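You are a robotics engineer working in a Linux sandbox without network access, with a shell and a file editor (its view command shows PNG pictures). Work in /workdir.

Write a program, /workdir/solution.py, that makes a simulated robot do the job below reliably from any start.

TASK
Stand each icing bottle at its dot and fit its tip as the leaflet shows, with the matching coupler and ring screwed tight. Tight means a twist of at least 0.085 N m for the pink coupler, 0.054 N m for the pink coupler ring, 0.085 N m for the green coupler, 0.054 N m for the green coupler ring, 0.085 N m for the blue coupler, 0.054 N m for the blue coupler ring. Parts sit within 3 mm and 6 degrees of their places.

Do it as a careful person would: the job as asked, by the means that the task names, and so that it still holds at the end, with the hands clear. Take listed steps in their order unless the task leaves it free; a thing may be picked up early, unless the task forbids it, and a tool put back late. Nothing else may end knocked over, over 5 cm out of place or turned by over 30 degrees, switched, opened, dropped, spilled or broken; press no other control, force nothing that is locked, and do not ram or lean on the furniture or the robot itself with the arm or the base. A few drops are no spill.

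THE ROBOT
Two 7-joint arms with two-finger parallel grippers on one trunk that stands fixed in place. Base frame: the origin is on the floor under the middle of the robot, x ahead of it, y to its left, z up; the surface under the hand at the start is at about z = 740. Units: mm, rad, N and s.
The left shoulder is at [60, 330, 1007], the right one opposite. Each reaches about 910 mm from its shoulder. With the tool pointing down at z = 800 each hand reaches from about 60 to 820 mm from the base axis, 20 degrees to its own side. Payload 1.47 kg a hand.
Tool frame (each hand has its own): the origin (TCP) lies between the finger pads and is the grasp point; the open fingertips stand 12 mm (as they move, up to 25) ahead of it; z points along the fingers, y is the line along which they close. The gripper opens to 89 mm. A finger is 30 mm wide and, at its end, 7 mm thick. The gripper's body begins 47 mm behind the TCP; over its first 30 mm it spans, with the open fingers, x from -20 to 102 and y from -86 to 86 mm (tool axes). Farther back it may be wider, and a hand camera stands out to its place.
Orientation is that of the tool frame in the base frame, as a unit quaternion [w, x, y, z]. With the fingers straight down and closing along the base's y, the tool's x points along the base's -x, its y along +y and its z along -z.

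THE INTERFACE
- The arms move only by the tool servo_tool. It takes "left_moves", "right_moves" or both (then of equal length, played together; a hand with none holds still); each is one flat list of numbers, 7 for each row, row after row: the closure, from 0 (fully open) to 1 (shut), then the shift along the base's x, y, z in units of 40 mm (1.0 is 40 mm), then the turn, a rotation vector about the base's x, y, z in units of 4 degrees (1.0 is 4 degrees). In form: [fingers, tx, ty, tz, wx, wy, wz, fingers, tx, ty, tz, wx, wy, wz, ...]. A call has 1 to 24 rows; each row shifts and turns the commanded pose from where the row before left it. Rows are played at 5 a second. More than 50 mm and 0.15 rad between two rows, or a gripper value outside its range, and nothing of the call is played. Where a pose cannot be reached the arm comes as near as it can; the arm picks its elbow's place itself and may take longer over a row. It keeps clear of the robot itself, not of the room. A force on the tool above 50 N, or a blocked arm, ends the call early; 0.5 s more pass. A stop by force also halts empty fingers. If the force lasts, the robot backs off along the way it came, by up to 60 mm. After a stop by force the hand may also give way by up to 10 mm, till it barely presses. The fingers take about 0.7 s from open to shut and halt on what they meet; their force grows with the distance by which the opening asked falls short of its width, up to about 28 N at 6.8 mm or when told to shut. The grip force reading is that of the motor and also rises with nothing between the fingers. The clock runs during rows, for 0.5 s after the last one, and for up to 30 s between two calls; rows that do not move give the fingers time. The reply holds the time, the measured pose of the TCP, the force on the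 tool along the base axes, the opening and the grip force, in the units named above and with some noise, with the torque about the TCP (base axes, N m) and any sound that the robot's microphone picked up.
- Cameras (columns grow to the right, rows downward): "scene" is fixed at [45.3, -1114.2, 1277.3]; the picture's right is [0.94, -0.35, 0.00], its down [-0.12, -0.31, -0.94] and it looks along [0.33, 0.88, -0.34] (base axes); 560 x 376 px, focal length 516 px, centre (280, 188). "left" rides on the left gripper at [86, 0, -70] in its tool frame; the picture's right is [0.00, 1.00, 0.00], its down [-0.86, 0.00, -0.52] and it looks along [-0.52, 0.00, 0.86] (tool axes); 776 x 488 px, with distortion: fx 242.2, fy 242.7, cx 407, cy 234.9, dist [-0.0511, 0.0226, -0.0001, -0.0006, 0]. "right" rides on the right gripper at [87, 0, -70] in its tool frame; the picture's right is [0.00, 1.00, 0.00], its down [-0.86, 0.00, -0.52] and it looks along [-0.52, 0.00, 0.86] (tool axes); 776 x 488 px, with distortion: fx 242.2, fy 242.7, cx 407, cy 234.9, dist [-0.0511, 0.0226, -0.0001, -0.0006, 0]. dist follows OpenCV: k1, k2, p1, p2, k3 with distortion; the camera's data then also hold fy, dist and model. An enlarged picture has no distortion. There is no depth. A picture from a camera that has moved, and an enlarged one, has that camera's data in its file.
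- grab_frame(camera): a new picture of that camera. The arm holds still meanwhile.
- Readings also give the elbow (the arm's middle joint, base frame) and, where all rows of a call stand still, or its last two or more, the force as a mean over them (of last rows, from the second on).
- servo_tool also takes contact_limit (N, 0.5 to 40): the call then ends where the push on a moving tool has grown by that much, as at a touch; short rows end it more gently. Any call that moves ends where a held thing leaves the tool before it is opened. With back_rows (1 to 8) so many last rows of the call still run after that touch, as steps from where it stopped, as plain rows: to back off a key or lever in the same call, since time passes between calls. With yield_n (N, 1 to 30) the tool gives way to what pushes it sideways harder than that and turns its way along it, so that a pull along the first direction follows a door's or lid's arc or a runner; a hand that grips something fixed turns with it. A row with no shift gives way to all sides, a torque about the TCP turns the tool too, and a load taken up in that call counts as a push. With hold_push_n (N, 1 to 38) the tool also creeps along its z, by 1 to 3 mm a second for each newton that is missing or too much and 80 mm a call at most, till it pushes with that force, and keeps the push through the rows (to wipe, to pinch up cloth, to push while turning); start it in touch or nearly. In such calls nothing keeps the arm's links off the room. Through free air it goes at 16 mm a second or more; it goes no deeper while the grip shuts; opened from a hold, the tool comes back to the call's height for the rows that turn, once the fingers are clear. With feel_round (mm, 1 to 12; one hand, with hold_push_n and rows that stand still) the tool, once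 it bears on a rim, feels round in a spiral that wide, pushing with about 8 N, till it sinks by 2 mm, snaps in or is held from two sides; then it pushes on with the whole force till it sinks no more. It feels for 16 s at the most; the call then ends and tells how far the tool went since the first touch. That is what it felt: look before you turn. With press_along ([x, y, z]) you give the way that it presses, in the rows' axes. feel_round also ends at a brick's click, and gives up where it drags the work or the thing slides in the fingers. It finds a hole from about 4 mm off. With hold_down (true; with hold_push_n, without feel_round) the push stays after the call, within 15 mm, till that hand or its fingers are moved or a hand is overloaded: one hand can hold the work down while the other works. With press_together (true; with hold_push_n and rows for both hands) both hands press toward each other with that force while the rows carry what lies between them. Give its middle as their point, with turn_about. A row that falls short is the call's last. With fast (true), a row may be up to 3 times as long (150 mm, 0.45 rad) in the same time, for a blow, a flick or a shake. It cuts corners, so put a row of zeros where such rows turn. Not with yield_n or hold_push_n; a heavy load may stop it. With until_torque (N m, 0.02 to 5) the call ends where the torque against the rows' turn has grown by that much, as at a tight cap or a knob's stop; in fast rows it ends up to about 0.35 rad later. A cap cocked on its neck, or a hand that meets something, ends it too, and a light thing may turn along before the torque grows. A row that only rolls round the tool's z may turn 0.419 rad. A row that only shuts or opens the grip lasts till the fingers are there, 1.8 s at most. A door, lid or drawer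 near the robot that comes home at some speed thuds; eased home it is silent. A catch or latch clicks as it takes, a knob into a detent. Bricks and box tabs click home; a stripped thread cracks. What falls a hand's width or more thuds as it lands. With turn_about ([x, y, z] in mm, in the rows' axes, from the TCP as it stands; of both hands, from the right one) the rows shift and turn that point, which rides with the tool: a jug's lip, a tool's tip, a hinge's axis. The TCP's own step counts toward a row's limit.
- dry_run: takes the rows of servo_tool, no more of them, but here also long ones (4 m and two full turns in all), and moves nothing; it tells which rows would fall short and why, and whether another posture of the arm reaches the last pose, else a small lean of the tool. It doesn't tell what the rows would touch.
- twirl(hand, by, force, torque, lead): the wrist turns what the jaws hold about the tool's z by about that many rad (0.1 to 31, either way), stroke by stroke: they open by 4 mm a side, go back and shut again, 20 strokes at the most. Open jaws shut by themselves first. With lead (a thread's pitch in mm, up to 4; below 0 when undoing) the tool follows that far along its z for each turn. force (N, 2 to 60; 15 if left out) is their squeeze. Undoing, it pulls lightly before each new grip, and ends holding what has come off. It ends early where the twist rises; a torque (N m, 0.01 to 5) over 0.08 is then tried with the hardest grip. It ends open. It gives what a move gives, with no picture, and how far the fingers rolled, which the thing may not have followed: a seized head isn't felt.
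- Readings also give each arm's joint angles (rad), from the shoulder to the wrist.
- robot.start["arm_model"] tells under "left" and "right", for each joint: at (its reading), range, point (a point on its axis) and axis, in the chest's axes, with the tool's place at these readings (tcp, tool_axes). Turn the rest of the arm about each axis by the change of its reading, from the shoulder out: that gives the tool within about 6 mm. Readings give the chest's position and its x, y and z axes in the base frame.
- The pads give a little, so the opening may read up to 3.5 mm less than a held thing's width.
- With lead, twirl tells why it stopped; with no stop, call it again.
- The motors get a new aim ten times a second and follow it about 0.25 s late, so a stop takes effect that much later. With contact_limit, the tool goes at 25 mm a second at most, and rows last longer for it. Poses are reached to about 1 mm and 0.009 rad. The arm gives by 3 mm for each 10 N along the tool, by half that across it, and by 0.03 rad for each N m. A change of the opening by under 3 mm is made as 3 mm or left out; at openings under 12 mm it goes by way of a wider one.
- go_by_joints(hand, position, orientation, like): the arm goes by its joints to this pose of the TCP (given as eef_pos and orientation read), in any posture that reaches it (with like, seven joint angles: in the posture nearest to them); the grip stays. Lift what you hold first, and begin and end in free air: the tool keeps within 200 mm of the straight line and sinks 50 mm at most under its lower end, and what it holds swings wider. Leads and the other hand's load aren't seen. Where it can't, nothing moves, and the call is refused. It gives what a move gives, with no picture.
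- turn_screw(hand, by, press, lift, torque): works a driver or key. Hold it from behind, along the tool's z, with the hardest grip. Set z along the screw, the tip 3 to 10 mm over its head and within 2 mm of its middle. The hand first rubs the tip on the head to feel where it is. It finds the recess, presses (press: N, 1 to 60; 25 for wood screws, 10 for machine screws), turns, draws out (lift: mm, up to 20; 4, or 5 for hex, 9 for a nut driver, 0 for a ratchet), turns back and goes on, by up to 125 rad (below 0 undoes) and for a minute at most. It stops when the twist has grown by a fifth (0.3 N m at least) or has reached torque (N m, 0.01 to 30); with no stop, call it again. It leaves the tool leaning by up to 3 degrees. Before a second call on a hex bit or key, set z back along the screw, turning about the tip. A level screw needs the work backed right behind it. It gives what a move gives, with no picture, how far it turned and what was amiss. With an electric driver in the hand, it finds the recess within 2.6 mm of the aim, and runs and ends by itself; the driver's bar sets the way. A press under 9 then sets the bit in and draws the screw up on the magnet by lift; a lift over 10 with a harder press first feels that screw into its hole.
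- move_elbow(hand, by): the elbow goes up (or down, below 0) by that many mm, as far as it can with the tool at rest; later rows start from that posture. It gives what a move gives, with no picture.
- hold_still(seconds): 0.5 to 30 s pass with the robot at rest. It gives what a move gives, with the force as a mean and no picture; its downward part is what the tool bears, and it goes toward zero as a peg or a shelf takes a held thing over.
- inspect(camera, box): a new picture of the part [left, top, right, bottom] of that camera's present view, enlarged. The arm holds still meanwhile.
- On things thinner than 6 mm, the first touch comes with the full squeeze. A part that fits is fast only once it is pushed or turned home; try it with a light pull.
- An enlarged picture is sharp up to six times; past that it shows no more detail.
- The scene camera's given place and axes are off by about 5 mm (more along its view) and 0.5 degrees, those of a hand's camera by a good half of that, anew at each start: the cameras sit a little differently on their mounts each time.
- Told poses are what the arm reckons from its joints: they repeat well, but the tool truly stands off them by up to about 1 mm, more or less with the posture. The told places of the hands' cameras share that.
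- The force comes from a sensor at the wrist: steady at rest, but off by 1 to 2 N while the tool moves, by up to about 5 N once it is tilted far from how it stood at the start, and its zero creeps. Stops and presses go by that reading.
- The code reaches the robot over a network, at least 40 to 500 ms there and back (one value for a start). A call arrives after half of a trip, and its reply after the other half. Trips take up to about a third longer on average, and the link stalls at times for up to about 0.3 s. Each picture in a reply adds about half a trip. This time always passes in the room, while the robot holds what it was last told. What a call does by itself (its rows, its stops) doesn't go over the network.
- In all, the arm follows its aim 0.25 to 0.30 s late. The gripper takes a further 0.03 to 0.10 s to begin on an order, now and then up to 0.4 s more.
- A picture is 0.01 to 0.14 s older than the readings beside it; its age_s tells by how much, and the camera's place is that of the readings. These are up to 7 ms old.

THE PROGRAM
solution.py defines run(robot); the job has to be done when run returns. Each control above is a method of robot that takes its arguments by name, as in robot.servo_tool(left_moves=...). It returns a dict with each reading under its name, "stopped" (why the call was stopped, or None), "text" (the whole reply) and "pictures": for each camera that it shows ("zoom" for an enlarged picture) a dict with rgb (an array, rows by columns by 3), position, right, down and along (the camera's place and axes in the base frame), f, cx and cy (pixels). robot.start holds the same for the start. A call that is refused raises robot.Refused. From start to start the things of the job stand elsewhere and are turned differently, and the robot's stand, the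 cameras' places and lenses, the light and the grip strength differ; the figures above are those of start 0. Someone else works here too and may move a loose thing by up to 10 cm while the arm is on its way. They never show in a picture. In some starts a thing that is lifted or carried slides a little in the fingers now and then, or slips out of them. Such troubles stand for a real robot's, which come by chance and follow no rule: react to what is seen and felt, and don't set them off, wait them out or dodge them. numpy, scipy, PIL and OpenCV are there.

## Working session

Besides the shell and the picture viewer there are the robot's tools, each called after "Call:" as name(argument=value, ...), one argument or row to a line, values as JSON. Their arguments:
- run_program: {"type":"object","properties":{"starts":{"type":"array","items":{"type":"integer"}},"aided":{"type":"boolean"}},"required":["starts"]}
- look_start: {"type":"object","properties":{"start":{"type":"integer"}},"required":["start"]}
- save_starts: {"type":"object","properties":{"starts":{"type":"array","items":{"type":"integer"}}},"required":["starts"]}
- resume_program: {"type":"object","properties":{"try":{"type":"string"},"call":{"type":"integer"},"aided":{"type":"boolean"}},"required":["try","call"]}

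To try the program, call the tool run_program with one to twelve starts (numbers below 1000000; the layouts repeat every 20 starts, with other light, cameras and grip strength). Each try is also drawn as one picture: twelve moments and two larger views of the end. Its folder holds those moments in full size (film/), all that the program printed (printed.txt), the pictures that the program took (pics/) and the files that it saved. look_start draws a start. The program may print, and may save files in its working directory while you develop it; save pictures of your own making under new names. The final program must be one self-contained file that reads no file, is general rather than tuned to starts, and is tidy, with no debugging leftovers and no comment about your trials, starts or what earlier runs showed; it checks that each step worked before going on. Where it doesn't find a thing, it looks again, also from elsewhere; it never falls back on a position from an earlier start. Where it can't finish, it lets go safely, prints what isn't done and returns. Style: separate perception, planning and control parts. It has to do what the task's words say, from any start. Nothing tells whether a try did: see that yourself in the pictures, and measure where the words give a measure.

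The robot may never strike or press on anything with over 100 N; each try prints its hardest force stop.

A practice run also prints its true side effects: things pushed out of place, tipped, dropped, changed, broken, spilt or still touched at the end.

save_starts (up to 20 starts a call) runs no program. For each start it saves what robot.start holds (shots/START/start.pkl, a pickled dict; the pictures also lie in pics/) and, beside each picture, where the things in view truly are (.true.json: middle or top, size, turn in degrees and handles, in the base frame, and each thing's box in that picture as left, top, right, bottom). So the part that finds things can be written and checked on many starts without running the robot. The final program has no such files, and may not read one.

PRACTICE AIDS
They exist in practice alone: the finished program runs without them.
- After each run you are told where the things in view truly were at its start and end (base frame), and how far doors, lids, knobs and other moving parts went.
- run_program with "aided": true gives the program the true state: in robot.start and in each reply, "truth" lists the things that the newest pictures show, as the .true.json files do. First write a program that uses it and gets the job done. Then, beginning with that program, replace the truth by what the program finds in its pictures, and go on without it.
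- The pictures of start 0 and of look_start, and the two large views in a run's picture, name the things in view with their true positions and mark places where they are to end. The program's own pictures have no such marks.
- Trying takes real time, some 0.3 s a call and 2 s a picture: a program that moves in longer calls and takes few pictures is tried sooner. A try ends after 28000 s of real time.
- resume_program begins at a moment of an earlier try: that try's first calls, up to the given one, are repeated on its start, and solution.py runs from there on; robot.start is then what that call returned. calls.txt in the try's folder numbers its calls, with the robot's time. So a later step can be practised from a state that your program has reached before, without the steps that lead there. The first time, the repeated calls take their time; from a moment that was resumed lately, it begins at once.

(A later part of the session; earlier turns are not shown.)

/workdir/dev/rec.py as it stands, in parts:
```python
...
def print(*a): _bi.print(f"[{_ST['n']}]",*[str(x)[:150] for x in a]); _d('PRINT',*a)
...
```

View /workdir/runs/046_start676/film.png

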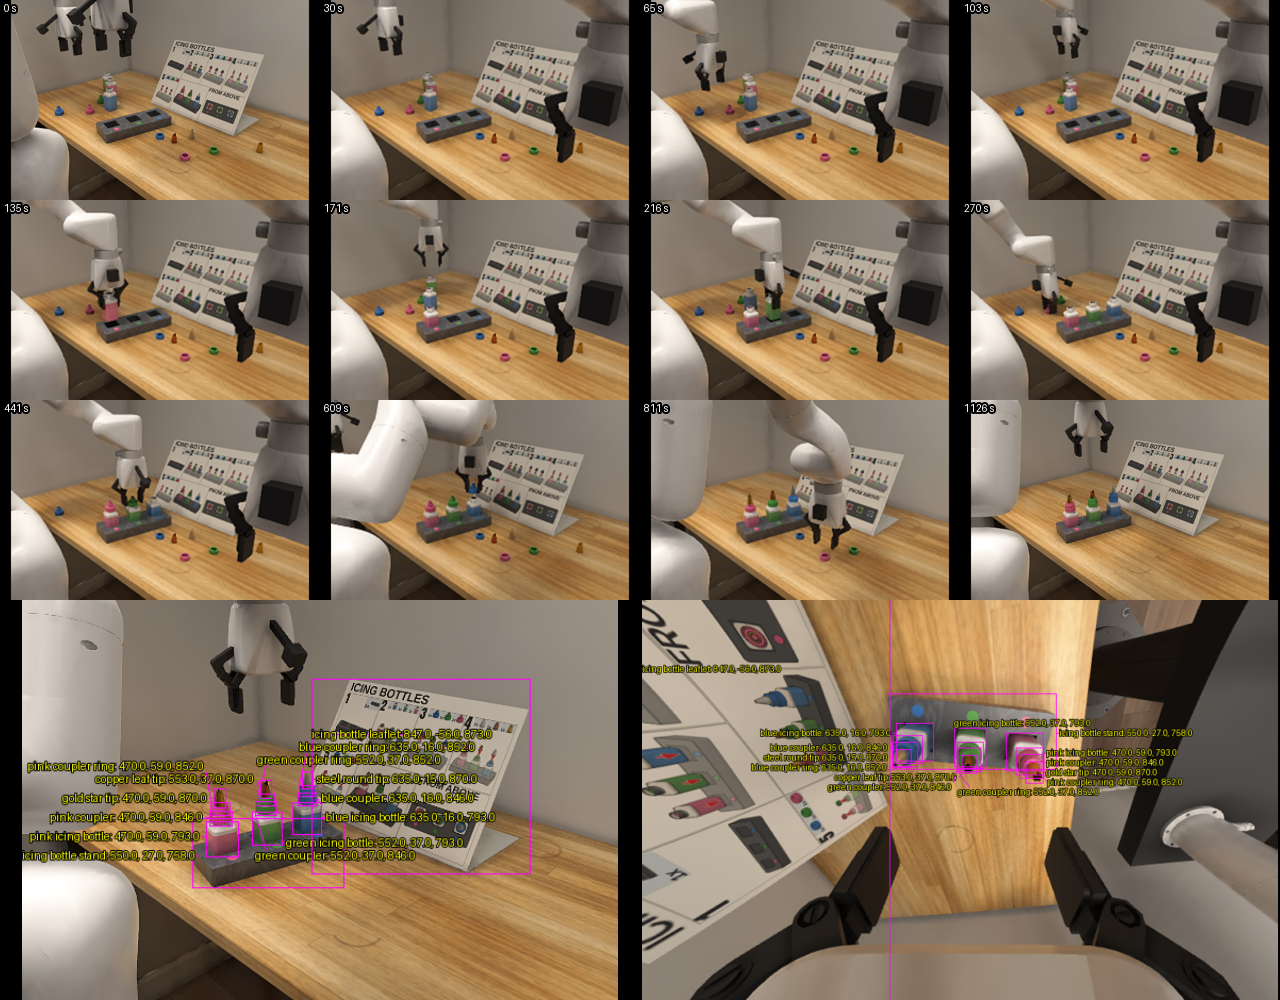

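Call:
run_program(
  starts=[663,664,665,666,667,668,670,671,697,682,689,696],
)

```text
start 663: the program ran to its end; ended at 1024 s after 361 calls; force stops 0; side effects: none; picture: runs/047_start663/film.png
truly, at the start (base frame, mm): icing bottle stand middle [537.0, -103.0, 758.0], turned -88.0 degrees; pink icing bottle middle [540.0, 89.0, 787.0], turned 150.0 degrees; gold star tip middle [697.0, -398.0, 757.0], turned 143.0 degrees; green icing bottle middle [618.0, 201.0, 787.0], turned -15.0 degrees; copper leaf tip middle [529.0, -348.0, 757.0], turned 31.0 degrees; blue icing bottle middle [666.0, -37.0, 787.0], turned 72.0 degrees; steel round tip middle [494.0, -285.0, 757.0], turned 157.0 degrees; pink coupler middle [414.0, 43.0, 757.0], turned 144.0 degrees; pink coupler ring middle [359.0, -384.0, 746.0], turned -130.0 degrees; green coupler middle [475.0, 159.0, 757.0], turned -42.0 degrees; green coupler ring middle [495.0, -416.0, 746.0], turned 112.0 degrees; blue coupler middle [415.0, 347.0, 757.0], turned -52.0 degrees; blue coupler ring middle [452.0, -171.0, 746.0], turned -1.0 degrees
truly, at the end (base frame, mm): icing bottle stand middle [537.0, -103.0, 758.0], turned -88.0 degrees; pink icing bottle middle [545.0, -18.0, 793.0], turned 92.0 degrees; gold star tip middle [544.0, -17.0, 870.0], turned 150.0 degrees; green icing bottle middle [547.0, -103.0, 793.0], turned -89.0 degrees; copper leaf tip middle [547.0, -102.0, 870.0], turned 44.0 degrees; blue icing bottle middle [550.0, -187.0, 793.0], turned 91.0 degrees; steel round tip middle [550.0, -187.0, 870.0], turned 175.0 degrees; pink coupler middle [545.0, -18.0, 846.0], turned 145.0 degrees; pink coupler ring middle [545.0, -18.0, 852.0], turned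 -133.0 degrees; green coupler middle [547.0, -103.0, 846.0], turned -8.0 degrees; green coupler ring middle [547.0, -103.0, 852.0], turned 119.0 degrees; blue coupler middle [550.0, -187.0, 846.0], turned -58.0 degrees; blue coupler ring middle [550.0, -187.0, 852.0], turned 9.0 degrees; icing bottle leaflet middle [825.0, 43.0, 873.0], turned -86.0 degrees
green bottle: stopped in row 9 (left hand): the held thing left the tool; the commanded pose is now the measured one
All three bottles are fitted.

start 664: the program ran to its end; ended at 838 s after 321 calls; force stops 0; side effects: none; picture: runs/047_start664/film.png
truly, at the start (base frame, mm): icing bottle stand middle [534.0, 84.0, 758.0], turned 101.0 degrees; pink icing bottle middle [741.0, 317.0, 787.0], turned -90.0 degrees; gold star tip middle [525.0, -238.0, 757.0], turned 111.0 degrees; green icing bottle middle [496.0, 502.0, 787.0], turned -18.0 degrees; copper leaf tip middle [674.0, -45.0, 757.0], turned -167.0 degrees; blue icing bottle middle [619.0, 276.0, 787.0], turned -26.0 degrees; steel round tip middle [574.0, -175.0, 757.0], turned 48.0 degrees; pink coupler middle [419.0, 209.0, 757.0], turned 21.0 degrees; pink coupler ring middle [451.0, -191.0, 746.0], turned 121.0 degrees; green coupler middle [497.0, 288.0, 757.0], turned -156.0 degrees; green coupler ring middle [451.0, -289.0, 746.0], turned 144.0 degrees; blue coupler middle [417.0, 388.0, 757.0], turned -171.0 degrees; blue coupler ring middle [506.0, -138.0, 746.0], turned -18.0 degrees; icing bottle leaflet middle [841.0, -45.0, 873.0], turned -78.0 degrees
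truly, at the end (base frame, mm): icing bottle stand middle [534.0, 84.0, 758.0], turned 101.0 degrees; pink icing bottle middle [540.0, -2.0, 793.0], turned -171.0 degrees; gold star tip middle [540.0, -2.0, 870.0], turned 120.0 degrees; green icing bottle middle [524.0, 82.0, 793.0], turned -80.0 degrees; copper leaf tip middle [524.0, 82.0, 870.0], turned -167.0 degrees; blue icing bottle middle [508.0, 165.0, 793.0], turned -81.0 degrees; steel round tip middle [508.0, 165.0, 870.0], turned 46.0 degrees; pink coupler middle [540.0, -2.0, 846.0], turned 17.0 degrees; pink coupler ring middle [540.0, -2.0, 852.0], turned 117.0 degrees; green coupler middle [524.0, 82.0, 846.0], turned -150.0 degrees; green coupler ring middle [524.0, 82.0, 852.0], turned 147.0 degrees; blue coupler middle [508.0, 165.0, 846.0], turned -173.0 degrees; blue coupler ring middle [508.0, 165.0, 852.0], turned 6.0 degrees; icing bottle leaflet middle [841.0, -45.0, 873.0], turned -78.0 degrees
All three bottles are fitted.

start 665: the program ran to its end; ended at 827 s after 323 calls; force stops 0; side effects: none; picture: runs/047_start665/film.png
truly, at the start (base frame, mm): icing bottle stand middle [564.0, -32.0, 758.0], turned -117.0 degrees; pink icing bottle middle [733.0, 303.0, 787.0], turned -35.0 degrees; gold star tip middle [659.0, -271.0, 757.0], turned -114.0 degrees; green icing bottle middle [776.0, 383.0, 787.0], turned -121.0 degrees; copper leaf tip middle [712.0, -270.0, 757.0], turned -157.0 degrees; blue icing bottle middle [671.0, 163.0, 787.0], turned 49.0 degrees; steel round tip middle [653.0, -208.0, 757.0], turned -19.0 degrees; pink coupler middle [526.0, 180.0, 757.0], turned -12.0 degrees; pink coupler ring middle [504.0, -355.0, 746.0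], turned 140.0 degrees; green coupler middle [597.0, 209.0, 757.0], turned 17.0 degrees; green coupler ring middle [497.0, -487.0, 746.0], turned 6.0 degrees; blue coupler middle [485.0, 394.0, 757.0], turned -45.0 degrees; blue coupler ring middle [486.0, -245.0, 746.0], turned 3.0 degrees
truly, at the end (base frame, mm): icing bottle stand middle [564.0, -32.0, 758.0], turned -117.0 degrees; pink icing bottle middle [611.0, 39.0, 793.0], turned -29.0 degrees; gold star tip middle [612.0, 39.0, 870.0], turned -116.0 degrees; green icing bottle middle [573.0, -37.0, 793.0], turned 151.0 degrees; copper leaf tip middle [573.0, -37.0, 870.0], turned -161.0 degrees; blue icing bottle middle [533.0, -113.0, 793.0], turned -30.0 degrees; steel round tip middle [533.0, -113.0, 870.0], turned 40.0 degrees; pink coupler middle [611.0, 39.0, 846.0], turned -10.0 degrees; pink coupler ring middle [611.0, 39.0, 852.0], turned 145.0 degrees; green coupler middle [573.0, -37.0, 846.0], turned 7.0 degrees; green coupler ring middle [573.0, -37.0, 852.0], turned -6.0 degrees; blue coupler middle [533.0, -113.0, 846.0], turned -55.0 degrees; blue coupler ring middle [533.0, -113.0, 852.0], turned 0.0 degrees; icing bottle leaflet middle [878.0, -137.0, 873.0], turned -98.0 degrees
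All three bottles are fitted.

start 666: the program ran to its end; ended at 826 s after 346 calls; force stops 0; side effects: none; picture: runs/047_start666/film.png
truly, at the start (base frame, mm): icing bottle stand middle [486.0, -131.0, 758.0], turned 0.0 degrees; pink icing bottle middle [673.0, 179.0, 787.0], turned -118.0 degrees; gold star tip middle [501.0, -335.0, 757.0], turned 22.0 degrees; green icing bottle middle [542.0, 275.0, 787.0], turned -3.0 degrees; copper leaf tip middle [608.0, -255.0, 757.0], turned 93.0 degrees; blue icing bottle middle [539.0, 80.0, 787.0], turned -37.0 degrees; steel round tip middle [560.0, -312.0, 757.0], turned -75.0 degrees; pink coupler middle [444.0, 60.0, 757.0], turned -130.0 degrees; pink coupler ring middle [425.0, -378.0, 746.0], turned 177.0 degrees; green coupler middle [318.0, 190.0, 757.0], turned -25.0 degrees; green coupler ring middle [350.0, -466.0, 746.0], turned -117.0 degrees; blue coupler middle [432.0, 334.0, 757.0], turned -40.0 degrees; blue coupler ring middle [438.0, -224.0, 746.0], turned 80.0 degrees; icing bottle leaflet middle [777.0, -155.0, 873.0], turned -89.0 degrees
truly, at the end (base frame, mm): icing bottle stand middle [486.0, -131.0, 758.0], turned 0.0 degrees; pink icing bottle middle [401.0, -121.0, 793.0], turned 179.0 degrees; gold star tip middle [401.0, -120.0, 870.0], turned 23.0 degrees; green icing bottle middle [486.0, -121.0, 793.0], turned -2.0 degrees; copper leaf tip middle [486.0, -120.0, 870.0], turned 80.0 degrees; blue icing bottle middle [571.0, -121.0, 793.0], turned -91.0 degrees; steel round tip middle [571.0, -121.0, 870.0], turned -86.0 degrees; pink coupler middle [401.0, -121.0, 846.0], turned -130.0 degrees; pink coupler ring middle [401.0, -121.0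, 852.0], turned 170.0 degrees; green coupler middle [486.0, -121.0, 846.0], turned -35.0 degrees; green coupler ring middle [486.0, -121.0, 852.0], turned -113.0 degrees; blue coupler middle [571.0, -121.0, 846.0], turned -53.0 degrees; blue coupler ring middle [571.0, -121.0, 852.0], turned 115.0 degrees; icing bottle leaflet middle [777.0, -155.0, 873.0], turned -89.0 degrees
blue bottle: stopped in row 5 (right hand): the held thing left the tool; the commanded pose is now the measured one
All three bottles are fitted.

start 667: the program ran to its end; ended at 781 s after 317 calls; force stops 0; side effects: none; picture: runs/047_start667/film.png
truly, at the start (base frame, mm): icing bottle stand middle [492.0, -28.0, 758.0], turned -125.0 degrees; pink icing bottle middle [563.0, 287.0, 787.0], turned 175.0 degrees; gold star tip middle [630.0, -317.0, 757.0], turned -168.0 degrees; green icing bottle middle [627.0, 359.0, 787.0], turned -55.0 degrees; copper leaf tip middle [530.0, -211.0, 757.0], turned -105.0 degrees; blue icing bottle middle [500.0, 186.0, 787.0], turned -120.0 degrees; steel round tip middle [630.0, -212.0, 757.0], turned 66.0 degrees; pink coupler middle [415.0, 169.0, 757.0], turned -180.0 degrees; pink coupler ring middle [484.0, -271.0, 746.0], turned -30.0 degrees; green coupler middle [416.0, 235.0, 757.0], turned 69.0 degrees; green coupler ring middle [537.0, -355.0, 746.0], turned -164.0 degrees; blue coupler middle [452.0, 325.0, 757.0], turned 175.0 degrees; blue coupler ring middle [423.0, -280.0, 746.0], turned 54.0 degrees
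truly, at the end (base frame, mm): icing bottle stand middle [492.0, -28.0, 758.0], turned -125.0 degrees; pink icing bottle middle [548.0, 36.0, 793.0], turned 143.0 degrees; gold star tip middle [549.0, 36.0, 870.0], turned -150.0 degrees; green icing bottle middle [500.0, -35.0, 793.0], turned -35.0 degrees; copper leaf tip middle [500.0, -35.0, 870.0], turned -101.0 degrees; blue icing bottle middle [451.0, -104.0, 793.0], turned -127.0 degrees; steel round tip middle [451.0, -104.0, 870.0], turned 75.0 degrees; pink coupler middle [548.0, 36.0, 846.0], turned 171.0 degrees; pink coupler ring middle [548.0, 36.0, 852.0], turned -33.0 degrees; green coupler middle [500.0, -35.0, 846.0], turned 74.0 degrees; green coupler ring middle [500.0, -35.0, 852.0], turned -172.0 degrees; blue coupler middle [451.0, -104.0, 846.0], turned 170.0 degrees; blue coupler ring middle [451.0, -104.0, 852.0], turned 43.0 degrees; icing bottle leaflet middle [774.0, -31.0, 873.0], turned -91.0 degrees
All three bottles are fitted.

start 668: the program ran to its end; ended at 1205 s after 507 calls; force stops 0; side effects: none; picture: runs/047_start668/film.png
truly, at the start (base frame, mm): icing bottle stand middle [420.0, -177.0, 758.0], turned -98.0 degrees; pink icing bottle middle [637.0, 106.0, 787.0], turned 66.0 degrees; gold star tip middle [443.0, -396.0, 757.0], turned -174.0 degrees; green icing bottle middle [555.0, 221.0, 787.0], turned 11.0 degrees; copper leaf tip middle [481.0, -413.0, 757.0], turned -176.0 degrees; blue icing bottle middle [511.0, 31.0, 787.0], turned 25.0 degrees; steel round tip middle [579.0, -305.0, 757.0], turned 36.0 degrees; pink coupler middle [285.0, 24.0, 757.0], turned -98.0 degrees; pink coupler ring middle [277.0, -391.0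, 746.0], turned -31.0 degrees; green coupler middle [353.0, 135.0, 757.0], turned 52.0 degrees; green coupler ring middle [440.0, -478.0, 746.0], turned 13.0 degrees; blue coupler middle [428.0, 110.0, 757.0], turned 0.0 degrees; blue coupler ring middle [309.0, -308.0, 746.0], turned 1.0 degrees; icing bottle leaflet middle [725.0, -199.0, 873.0], turned -84.0 degrees
truly, at the end (base frame, mm): icing bottle stand middle [420.0, -177.0, 758.0], turned -98.0 degrees; pink icing bottle middle [441.0, -94.0, 793.0], turned 82.0 degrees; gold star tip middle [440.0, -94.0, 870.0], turned -162.0 degrees; green icing bottle middle [430.0, -178.0, 793.0], turned 170.0 degrees; copper leaf tip middle [430.0, -177.0, 870.0], turned -162.0 degrees; blue icing bottle middle [419.0, -263.0, 793.0], turned 82.0 degrees; steel round tip middle [419.0, -263.0, 870.0], turned 30.0 degrees; pink coupler middle [441.0, -94.0, 846.0], turned -109.0 degrees; pink coupler ring middle [441.0, -94.0, 852.0], turned -43.0 degrees; green coupler middle [430.0, -178.0, 846.0], turned 59.0 degrees; green coupler ring middle [430.0, -178.0, 852.0], turned 27.0 degrees; blue coupler middle [419.0, -263.0, 846.0], turned 5.0 degrees; blue coupler ring middle [419.0, -263.0, 852.0], turned 7.0 degrees; icing bottle leaflet middle [725.0, -199.0, 873.0], turned -84.0 degrees
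pink bottle: stopped in row 5 (left hand): the held thing left the tool; the commanded pose is now the measured one
green bottle: stopped in row 5 (left hand): the held thing left the tool; the commanded pose is now the measured one
green bottle: stopped in row 7 (left hand): the held thing left the tool; the commanded pose is now the measured one
All three bottles are fitted.

start 670: the program ran to its end; ended at 864 s after 340 calls; force stops 0; side effects: none; picture: runs/047_start670/film.png
truly, at the start (base frame, mm): icing bottle stand middle [434.0, -72.0, 758.0], turned -91.0 degrees; pink icing bottle middle [468.0, 314.0, 787.0], turned -94.0 degrees; gold star tip middle [489.0, -336.0, 757.0], turned 68.0 degrees; green icing bottle middle [541.0, 302.0, 787.0], turned -171.0 degrees; copper leaf tip middle [377.0, -266.0, 757.0], turned -120.0 degrees; blue icing bottle middle [513.0, 161.0, 787.0], turned 29.0 degrees; steel round tip middle [566.0, -219.0, 757.0], turned -1.0 degrees; pink coupler middle [305.0, 147.0, 757.0], turned 123.0 degrees; pink coupler ring middle [301.0, -251.0, 746.0], turned 32.0 degrees; green coupler middle [401.0, 135.0, 757.0], turned -55.0 degrees; green coupler ring middle [333.0, -420.0, 746.0], turned 50.0 degrees; blue coupler middle [317.0, 358.0, 757.0], turned 159.0 degrees; blue coupler ring middle [262.0, -101.0, 746.0], turned -172.0 degrees; icing bottle leaflet middle [732.0, -66.0, 873.0], turned -82.0 degrees
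truly, at the end (base frame, mm): icing bottle stand middle [434.0, -72.0, 758.0], turned -91.0 degrees; pink icing bottle middle [445.0, 13.0, 793.0], turned -93.0 degrees; gold star tip middle [445.0, 13.0, 870.0], turned 78.0 degrees; green icing bottle middle [444.0, -73.0, 793.0], turned 88.0 degrees; copper leaf tip middle [444.0, -73.0, 870.0], turned -97.0 degrees; blue icing bottle middle [442.0, -157.0, 793.0], turned 0.0 degrees; steel round tip middle [442.0, -157.0, 870.0], turned -2.0 degrees; pink coupler middle [445.0, 13.0, 846.0], turned 134.0 degrees; pink coupler ring middle [445.0, 13.0, 852.0], turned 38.0 degrees; green coupler middle [444.0, -73.0, 846.0], turned -42.0 degrees; green coupler ring middle [444.0, -73.0, 852.0], turned 44.0 degrees; blue coupler middle [442.0, -157.0, 846.0], turned 162.0 degrees; blue coupler ring middle [442.0, -157.0, 852.0], turned -180.0 degrees; icing bottle leaflet middle [732.0, -66.0, 873.0], turned -82.0 degrees
All three bottles are fitted.

start 671: the program ran to its end; ended at 838 s after 377 calls; force stops 0; side effects: none; picture: runs/047_start671/film.png
truly, at the start (base frame, mm): icing bottle stand middle [443.0, -61.0, 758.0], turned 14.0 degrees; pink icing bottle middle [528.0, 238.0, 787.0], turned 132.0 degrees; gold star tip middle [552.0, -381.0, 757.0], turned 162.0 degrees; green icing bottle middle [406.0, 406.0, 787.0], turned 109.0 degrees; copper leaf tip middle [545.0, -210.0, 757.0], turned -58.0 degrees; blue icing bottle middle [559.0, 119.0, 787.0], turned 114.0 degrees; steel round tip middle [574.0, -290.0, 757.0], turned 127.0 degrees; pink coupler middle [359.0, 103.0, 757.0], turned 65.0 degrees; pink coupler ring middle [301.0, -302.0, 746.0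], turned 55.0 degrees; green coupler middle [434.0, 60.0, 757.0], turned 161.0 degrees; green coupler ring middle [345.0, -411.0, 746.0], turned -28.0 degrees; blue coupler middle [316.0, 250.0, 757.0], turned -155.0 degrees; blue coupler ring middle [304.0, -185.0, 746.0], turned -4.0 degrees; icing bottle leaflet middle [767.0, -88.0, 873.0], turned -91.0 degrees
truly, at the end (base frame, mm): icing bottle stand middle [443.0, -61.0, 758.0], turned 14.0 degrees; pink icing bottle middle [358.0, -72.0, 793.0], turned 104.0 degrees; gold star tip middle [358.0, -72.0, 870.0], turned 166.0 degrees; green icing bottle middle [441.0, -52.0, 793.0], turned -166.0 degrees; copper leaf tip middle [440.0, -52.0, 870.0], turned -51.0 degrees; blue icing bottle middle [523.0, -31.0, 793.0], turned 102.0 degrees; steel round tip middle [523.0, -31.0, 870.0], turned 137.0 degrees; pink coupler middle [358.0, -72.0, 846.0], turned 64.0 degrees; pink coupler ring middle [358.0, -72.0, 852.0], turned 44.0 degrees; green coupler middle [441.0, -52.0, 846.0], turned 137.0 degrees; green coupler ring middle [441.0, -52.0, 852.0], turned -20.0 degrees; blue coupler middle [523.0, -31.0, 846.0], turned -160.0 degrees; blue coupler ring middle [523.0, -31.0, 852.0], turned -15.0 degrees; icing bottle leaflet middle [767.0, -88.0, 873.0], turned -91.0 degrees
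pink bottle: stopped in row 5 (left hand): the held thing left the tool; the commanded pose is now the measured one
All three bottles are fitted.

start 697: the program ran to its end; ended at 792 s after 324 calls; force stops 0; side effects: none; picture: runs/047_start697/film.png
truly, at the start (base frame, mm): icing bottle stand middle [497.0, -135.0, 758.0], turned -90.0 degrees; pink icing bottle middle [690.0, 70.0, 787.0], turned -116.0 degrees; gold star tip middle [545.0, -509.0, 757.0], turned -3.0 degrees; green icing bottle middle [543.0, 148.0, 787.0], turned 10.0 degrees; copper leaf tip middle [490.0, -332.0, 757.0], turned 25.0 degrees; blue icing bottle middle [452.0, 80.0, 787.0], turned -90.0 degrees; steel round tip middle [567.0, -400.0, 757.0], turned 113.0 degrees; pink coupler middle [335.0, -68.0, 757.0], turned 95.0 degrees; pink coupler ring middle [383.0, -263.0, 746.0], turned 14.0 degrees; green coupler middle [309.0, 139.0, 757.0], turned 117.0 degrees; green coupler ring middle [417.0, -412.0, 746.0], turned -24.0 degrees; blue coupler middle [300.0, 242.0, 757.0], turned 155.0 degrees; blue coupler ring middle [324.0, -235.0, 746.0], turned -115.0 degrees; icing bottle leaflet middle [721.0, -206.0, 873.0], turned -83.0 degrees
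truly, at the end (base frame, mm): icing bottle stand middle [497.0, -135.0, 758.0], turned -90.0 degrees; pink icing bottle middle [507.0, -50.0, 793.0], turned 179.0 degrees; gold star tip middle [507.0, -51.0, 870.0], turned 5.0 degrees; green icing bottle middle [507.0, -135.0, 793.0], turned -92.0 degrees; copper leaf tip middle [507.0, -135.0, 870.0], turned 31.0 degrees; blue icing bottle middle [507.0, -220.0, 793.0], turned -2.0 degrees; steel round tip middle [507.0, -220.0, 870.0], turned 120.0 degrees; pink coupler middle [507.0, -50.0, 846.0], turned 83.0 degrees; pink coupler ring middle [507.0, -50.0, 852.0], turned 4.0 degrees; green coupler middle [507.0, -135.0, 846.0], turned 121.0 degrees; green coupler ring middle [507.0, -135.0, 852.0], turned -17.0 degrees; blue coupler middle [507.0, -220.0, 846.0], turned 160.0 degrees; blue coupler ring middle [507.0, -220.0, 852.0], turned -107.0 degrees; icing bottle leaflet middle [721.0, -206.0, 873.0], turned -83.0 degrees
All three bottles are fitted.

start 682: the program ran to its end; ended at 820 s after 353 calls; force stops 0; side effects: none; picture: runs/047_start682/film.png
truly, at the start (base frame, mm): icing bottle stand middle [658.0, -124.0, 758.0], turned 86.0 degrees; pink icing bottle middle [820.0, 121.0, 787.0], turned -137.0 degrees; gold star tip middle [604.0, -521.0, 757.0], turned 136.0 degrees; green icing bottle middle [783.0, 218.0, 787.0], turned 26.0 degrees; copper leaf tip middle [705.0, -338.0, 757.0], turned -114.0 degrees; blue icing bottle middle [704.0, 97.0, 787.0], turned 33.0 degrees; steel round tip middle [646.0, -465.0, 757.0], turned -16.0 degrees; pink coupler middle [533.0, -40.0, 757.0], turned -149.0 degrees; pink coupler ring middle [516.0, -268.0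, 746.0], turned 119.0 degrees; green coupler middle [452.0, 80.0, 757.0], turned 84.0 degrees; green coupler ring middle [583.0, -426.0, 746.0], turned -105.0 degrees; blue coupler middle [618.0, 104.0, 757.0], turned 159.0 degrees; blue coupler ring middle [633.0, -310.0, 746.0], turned 174.0 degrees
truly, at the end (base frame, mm): icing bottle stand middle [658.0, -124.0, 758.0], turned 86.0 degrees; pink icing bottle middle [642.0, -209.0, 793.0], turned -93.0 degrees; gold star tip middle [642.0, -208.0, 870.0], turned 139.0 degrees; green icing bottle middle [648.0, -123.0, 793.0], turned -96.0 degrees; copper leaf tip middle [648.0, -124.0, 870.0], turned -135.0 degrees; blue icing bottle middle [655.0, -39.0, 793.0], turned -7.0 degrees; steel round tip middle [655.0, -39.0, 870.0], turned 8.0 degrees; pink coupler middle [642.0, -209.0, 846.0], turned -152.0 degrees; pink coupler ring middle [642.0, -209.0, 852.0], turned 126.0 degrees; green coupler middle [648.0, -123.0, 846.0], turned 85.0 degrees; green coupler ring middle [648.0, -123.0, 852.0], turned -105.0 degrees; blue coupler middle [655.0, -39.0, 846.0], turned 160.0 degrees; blue coupler ring middle [655.0, -39.0, 852.0], turned -178.0 degrees; icing bottle leaflet middle [859.0, -221.0, 873.0], turned -89.0 degrees
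All three bottles are fitted.

start 689: the program ran to its end; ended at 820 s after 329 calls; force stops 0; side effects: none; picture: runs/047_start689/film.png
truly, at the start (base frame, mm): icing bottle stand middle [446.0, -134.0, 758.0], turned -120.0 degrees; pink icing bottle middle [571.0, 184.0, 787.0], turned 33.0 degrees; gold star tip middle [573.0, -455.0, 757.0], turned -131.0 degrees; green icing bottle middle [441.0, 251.0, 787.0], turned 130.0 degrees; copper leaf tip middle [534.0, -380.0, 757.0], turned 62.0 degrees; blue icing bottle middle [500.0, 60.0, 787.0], turned 134.0 degrees; steel round tip middle [503.0, -322.0, 757.0], turned -116.0 degrees; pink coupler middle [302.0, -50.0, 757.0], turned -80.0 degrees; pink coupler ring middle [342.0, -379.0, 746.0], turned -46.0 degrees; green coupler middle [430.0, 71.0, 757.0], turned -172.0 degrees; green coupler ring middle [468.0, -466.0, 746.0], turned 16.0 degrees; blue coupler middle [341.0, 173.0, 757.0], turned 113.0 degrees; blue coupler ring middle [379.0, -318.0, 746.0], turned -81.0 degrees
truly, at the end (base frame, mm): icing bottle stand middle [446.0, -134.0, 758.0], turned -120.0 degrees; pink icing bottle middle [497.0, -65.0, 793.0], turned -32.0 degrees; gold star tip middle [497.0, -65.0, 870.0], turned -116.0 degrees; green icing bottle middle [455.0, -139.0, 793.0], turned 149.0 degrees; copper leaf tip middle [455.0, -139.0, 870.0], turned 108.0 degrees; blue icing bottle middle [413.0, -212.0, 793.0], turned 149.0 degrees; steel round tip middle [413.0, -212.0, 870.0], turned -114.0 degrees; pink coupler middle [497.0, -65.0, 846.0], turned -85.0 degrees; pink coupler ring middle [497.0, -65.0, 852.0], turned -52.0 degrees; green coupler middle [455.0, -139.0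, 846.0], turned -180.0 degrees; green coupler ring middle [455.0, -139.0, 852.0], turned 31.0 degrees; blue coupler middle [413.0, -212.0, 846.0], turned -170.0 degrees; blue coupler ring middle [413.0, -212.0, 852.0], turned -78.0 degrees; icing bottle leaflet middle [787.0, -148.0, 873.0], turned -97.0 degrees
All three bottles are fitted.

start 696: the program ran to its end; ended at 925 s after 352 calls; force stops 0; side effects: none; picture: runs/047_start696/film.png
truly, at the start (base frame, mm): icing bottle stand middle [550.0, 28.0, 758.0], turned -14.0 degrees; pink icing bottle middle [675.0, 338.0, 787.0], turned -104.0 degrees; gold star tip middle [722.0, -372.0, 757.0], turned 23.0 degrees; green icing bottle middle [718.0, 420.0, 787.0], turned 165.0 degrees; copper leaf tip middle [578.0, -140.0, 757.0], turned 7.0 degrees; blue icing bottle middle [592.0, 230.0, 787.0], turned -178.0 degrees; steel round tip middle [637.0, -168.0, 757.0], turned -148.0 degrees; pink coupler middle [510.0, 262.0, 757.0], turned -104.0 degrees; pink coupler ring middle [527.0, -228.0, 746.0], turned 77.0 degrees; green coupler middle [605.0, 320.0, 757.0], turned 64.0 degrees; green coupler ring middle [617.0, -271.0, 746.0], turned 117.0 degrees; blue coupler middle [415.0, 340.0, 757.0], turned 37.0 degrees; blue coupler ring middle [564.0, -87.0, 746.0], turned -8.0 degrees
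truly, at the end (base frame, mm): icing bottle stand middle [550.0, 28.0, 758.0], turned -14.0 degrees; pink icing bottle middle [470.0, 59.0, 793.0], turned -104.0 degrees; gold star tip middle [470.0, 59.0, 870.0], turned 28.0 degrees; green icing bottle middle [552.0, 37.0, 793.0], turned 74.0 degrees; copper leaf tip middle [552.0, 37.0, 870.0], turned 10.0 degrees; blue icing bottle middle [635.0, 16.0, 793.0], turned 164.0 degrees; steel round tip middle [634.0, 16.0, 870.0], turned -147.0 degrees; pink coupler middle [470.0, 59.0, 846.0], turned -114.0 degrees; pink coupler ring middle [470.0, 59.0, 852.0], turned 93.0 degrees; green coupler middle [552.0, 37.0, 846.0], turned 62.0 degrees; green coupler ring middle [552.0, 37.0, 852.0], turned 101.0 degrees; blue coupler middle [635.0, 16.0, 846.0], turned 51.0 degrees; blue coupler ring middle [635.0, 16.0, 852.0], turned 11.0 degrees; icing bottle leaflet middle [847.0, -56.0, 873.0], turned -91.0 degrees
blue coupler: the fingers did not close on it
All three bottles are fitted.
```

```bash
cd /workdir && cmp solution.py runs/047_start668/solution.py && cmp solution.py runs/046_start676/solution.py && echo same file
python - <<'E'
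import math
# stand (x, y, yaw) and the ends of the pink, green and blue tips, as the runs gave them
R={663:((537,-103,-88),(544,-17),(547,-102),(550,-187)),664:((534,84,101),(540,-2),(524,82),(508,165)),665:((564,-32,-117),(612,39),(573,-37),(533,-113)),
666:((486,-131,0),(401,-120),(486,-120),(571,-121)),667:((492,-28,-125),(549,36),(500,-35),(451,-104)),668:((420,-177,-98),(440,-94),(430,-177),(419,-263)),
670:((434,-72,-91),(445,13),(444,-73),(442,-157)),671:((443,-61,14),(358,-72),(440,-52),(523,-31)),697:((497,-135,-90),(507,-51),(507,-135),(507,-220)),
682:((658,-124,86),(642,-208),(648,-124),(655,-39)),689:((446,-134,-120),(497,-65),(455,-139),(413,-212)),696:((550,28,-14),(470,59),(552,37),(634,16)),
672:((561,18,-34),(496,74),(566,26),(637,-22)),673:((433,51,52),(372,-10),(424,57),(477,125)),674:((501,-118,18),(416,-136),(498,-108),(579,-83)),
675:((515,70,-90),(526,155),(526,70),(525,-15)),676:((550,27,-14),(470,59),(553,37),(635,15)),677:((497,-135,-90),(507,-50),(507,-134),(507,-220)),
678:((497,-84,-91),(507,2),(506,-83),(505,-168)),679:((591,60,97),(592,-25),(582,59),(571,143)),660:((465,36,-171),(550,40),(466,25),(382,13)),
661:((470,-122,-9),(388,-100),(472,-113),(556,-126)),662:((658,-124,86),(642,-207),(648,-123),(655,-38)),669:((446,-134,-120),(497,-65),(455,-139),(413,-212))}
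w=0
for k,((x,y,a),*T) in R.items():
    c,s=math.cos(math.radians(a)),math.sin(math.radians(a))
    w=max(w,*(math.hypot(x+c*u-s*10-p,y+s*u+c*10-q) for u,(p,q) in zip((-85,0,85),T)))
print(len(R),'tries; largest offset from the pocket axis, rounding included: %.1f mm'%w)
E
grep -c "held thing left" runs/04[67]_*/printed.txt | grep -v ":0"; sed -n 165,215p runs/047_start696/calls.txt | tr '\n' ';'; ls runs/047_start696/pics | sed -n 60,100p | tr '\n' ' '
```

```text
same file
24 tries; largest offset from the pocket axis, rounding included: 1.9 mm
runs/046_start672/printed.txt:1
runs/046_start676/printed.txt:3
runs/046_start679/printed.txt:1
runs/047_start663/printed.txt:1
runs/047_start666/printed.txt:1
runs/047_start668/printed.txt:3
runs/047_start671/printed.txt:1
165 394.8 s grab_frame;166 395.4 s inspect;167 396.1 s inspect;168 396.8 s inspect;169 397.8 s dry_run;170 401.3 s servo_tool;171 401.7 s grab_frame;172 402.4 s inspect;173 403.3 s dry_run;174 405.3 s servo_tool;175 405.6 s grab_frame;176 406.3 s inspect;177 407.3 s dry_run;178 409.2 s servo_tool;179 411.7 s servo_tool;180 413.2 s servo_tool;181 414.6 s servo_tool;182 416.2 s servo_tool;183 417.7 s servo_tool;184 419.6 s servo_tool;185 419.9 s inspect;186 425.0 s servo_tool;187 425.4 s inspect;188 427.2 s servo_tool;189 428.9 s servo_tool;190 430.4 s servo_tool;191 431.9 s servo_tool;192 434.4 s servo_tool;193 436.0 s servo_tool;194 437.5 s servo_tool;195 497.7 s twirl;196 499.4 s servo_tool;197 499.8 s inspect;198 504.8 s servo_tool;199 505.2 s dry_run;200 509.6 s servo_tool;201 509.9 s grab_frame;202 510.6 s inspect;203 511.5 s dry_run;204 513.4 s servo_tool;205 516.1 s servo_tool;206 517.7 s servo_tool;207 519.3 s servo_tool;208 520.8 s servo_tool;209 522.3 s servo_tool;210 522.6 s inspect;211 527.9 s servo_tool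;212 528.3 s inspect;213 530.1 s servo_tool;214 531.7 s servo_tool;215 533.2 s servo_tool;120_zoom.png 124_left.json 124_left.png 125_zoom.json 125_zoom.png 132_zoom.json 132_zoom.png 134_zoom.json 134_zoom.png 149_zoom.json 149_zoom.png 152_left.json 152_left.png 153_zoom.json 153_zoom.png 163_zoom.json 163_zoom.png 165_zoom.json 165_zoom.png 181_zoom.json 181_zoom.png 184_left.json 184_left.png 185_zoom.json 185_zoom.png 196_left.json 196_left.png 197_zoom.json 197_zoom.png 198_zoom.json 198_zoom.png 199_zoom.json 199_zoom.png 202_left.json 202_left.png 203_zoom.json 203_zoom.png 206_left.json 206_left.png 207_zoom.json 207_zoom.png 
```

View /workdir/runs/047_start668/film.png

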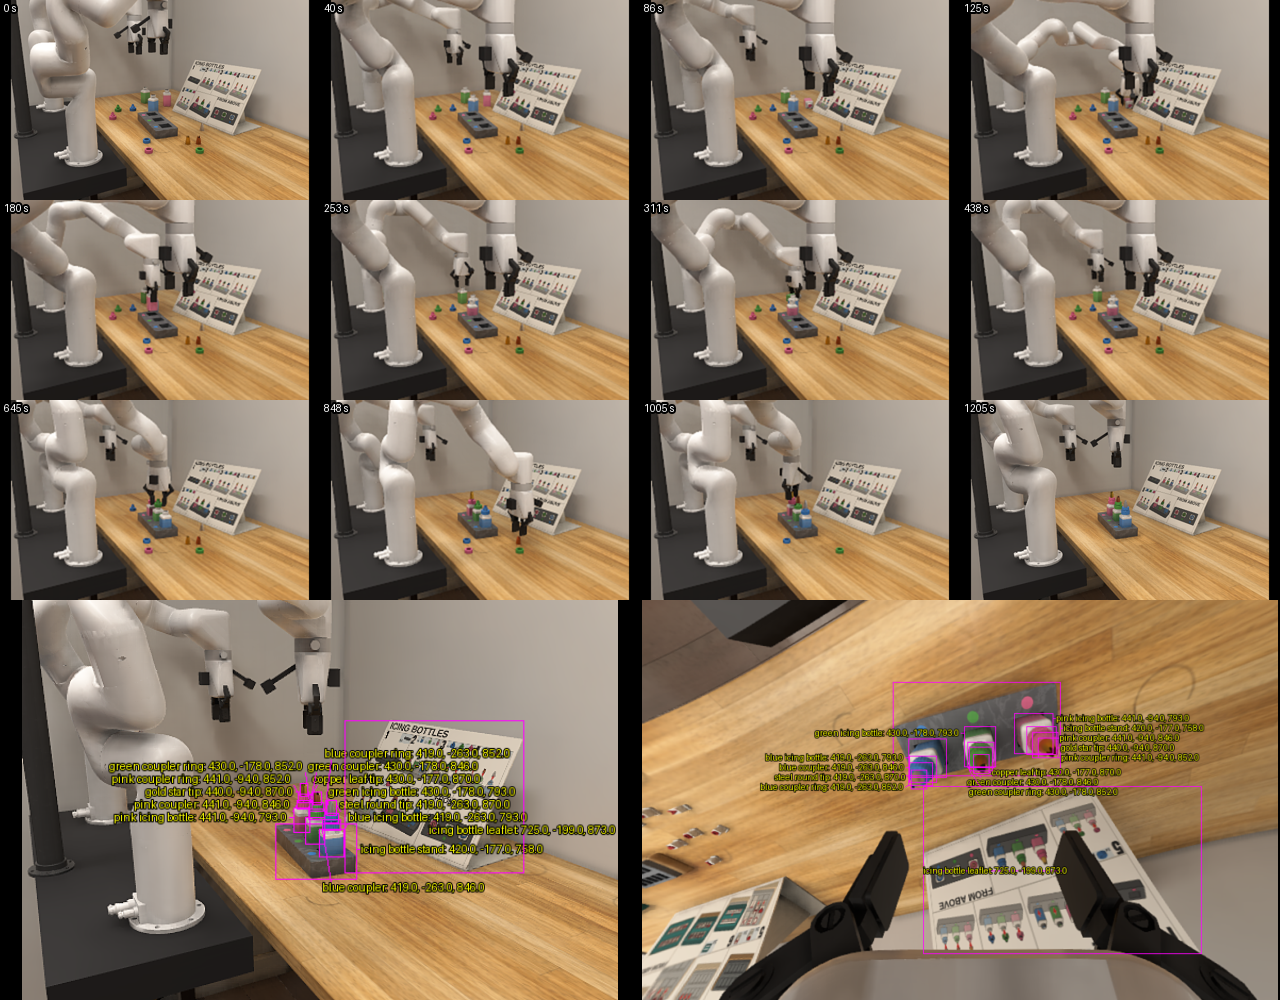

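View /workdir/runs/047_start696/film.png

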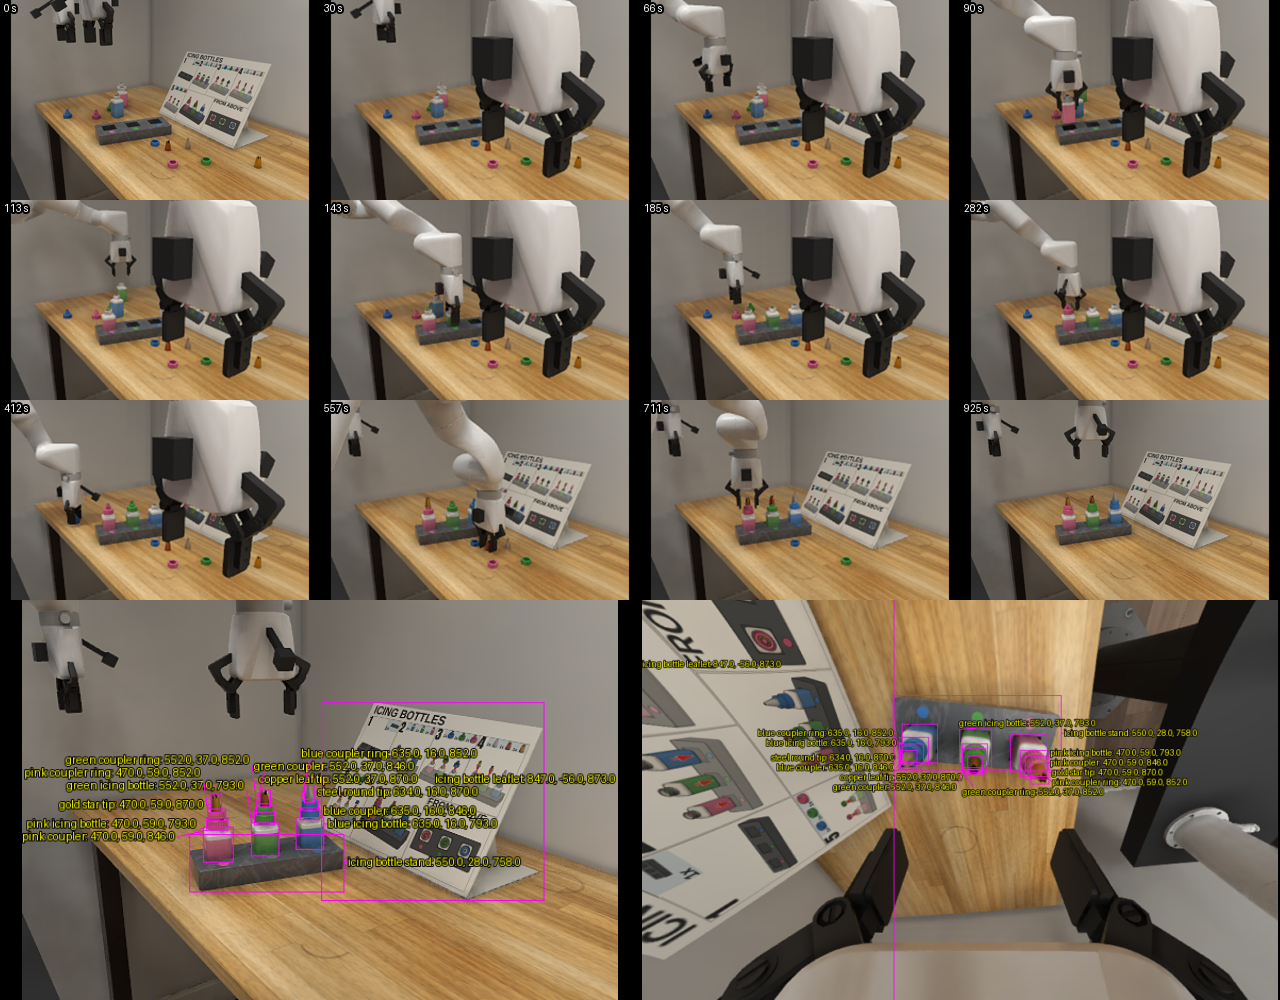

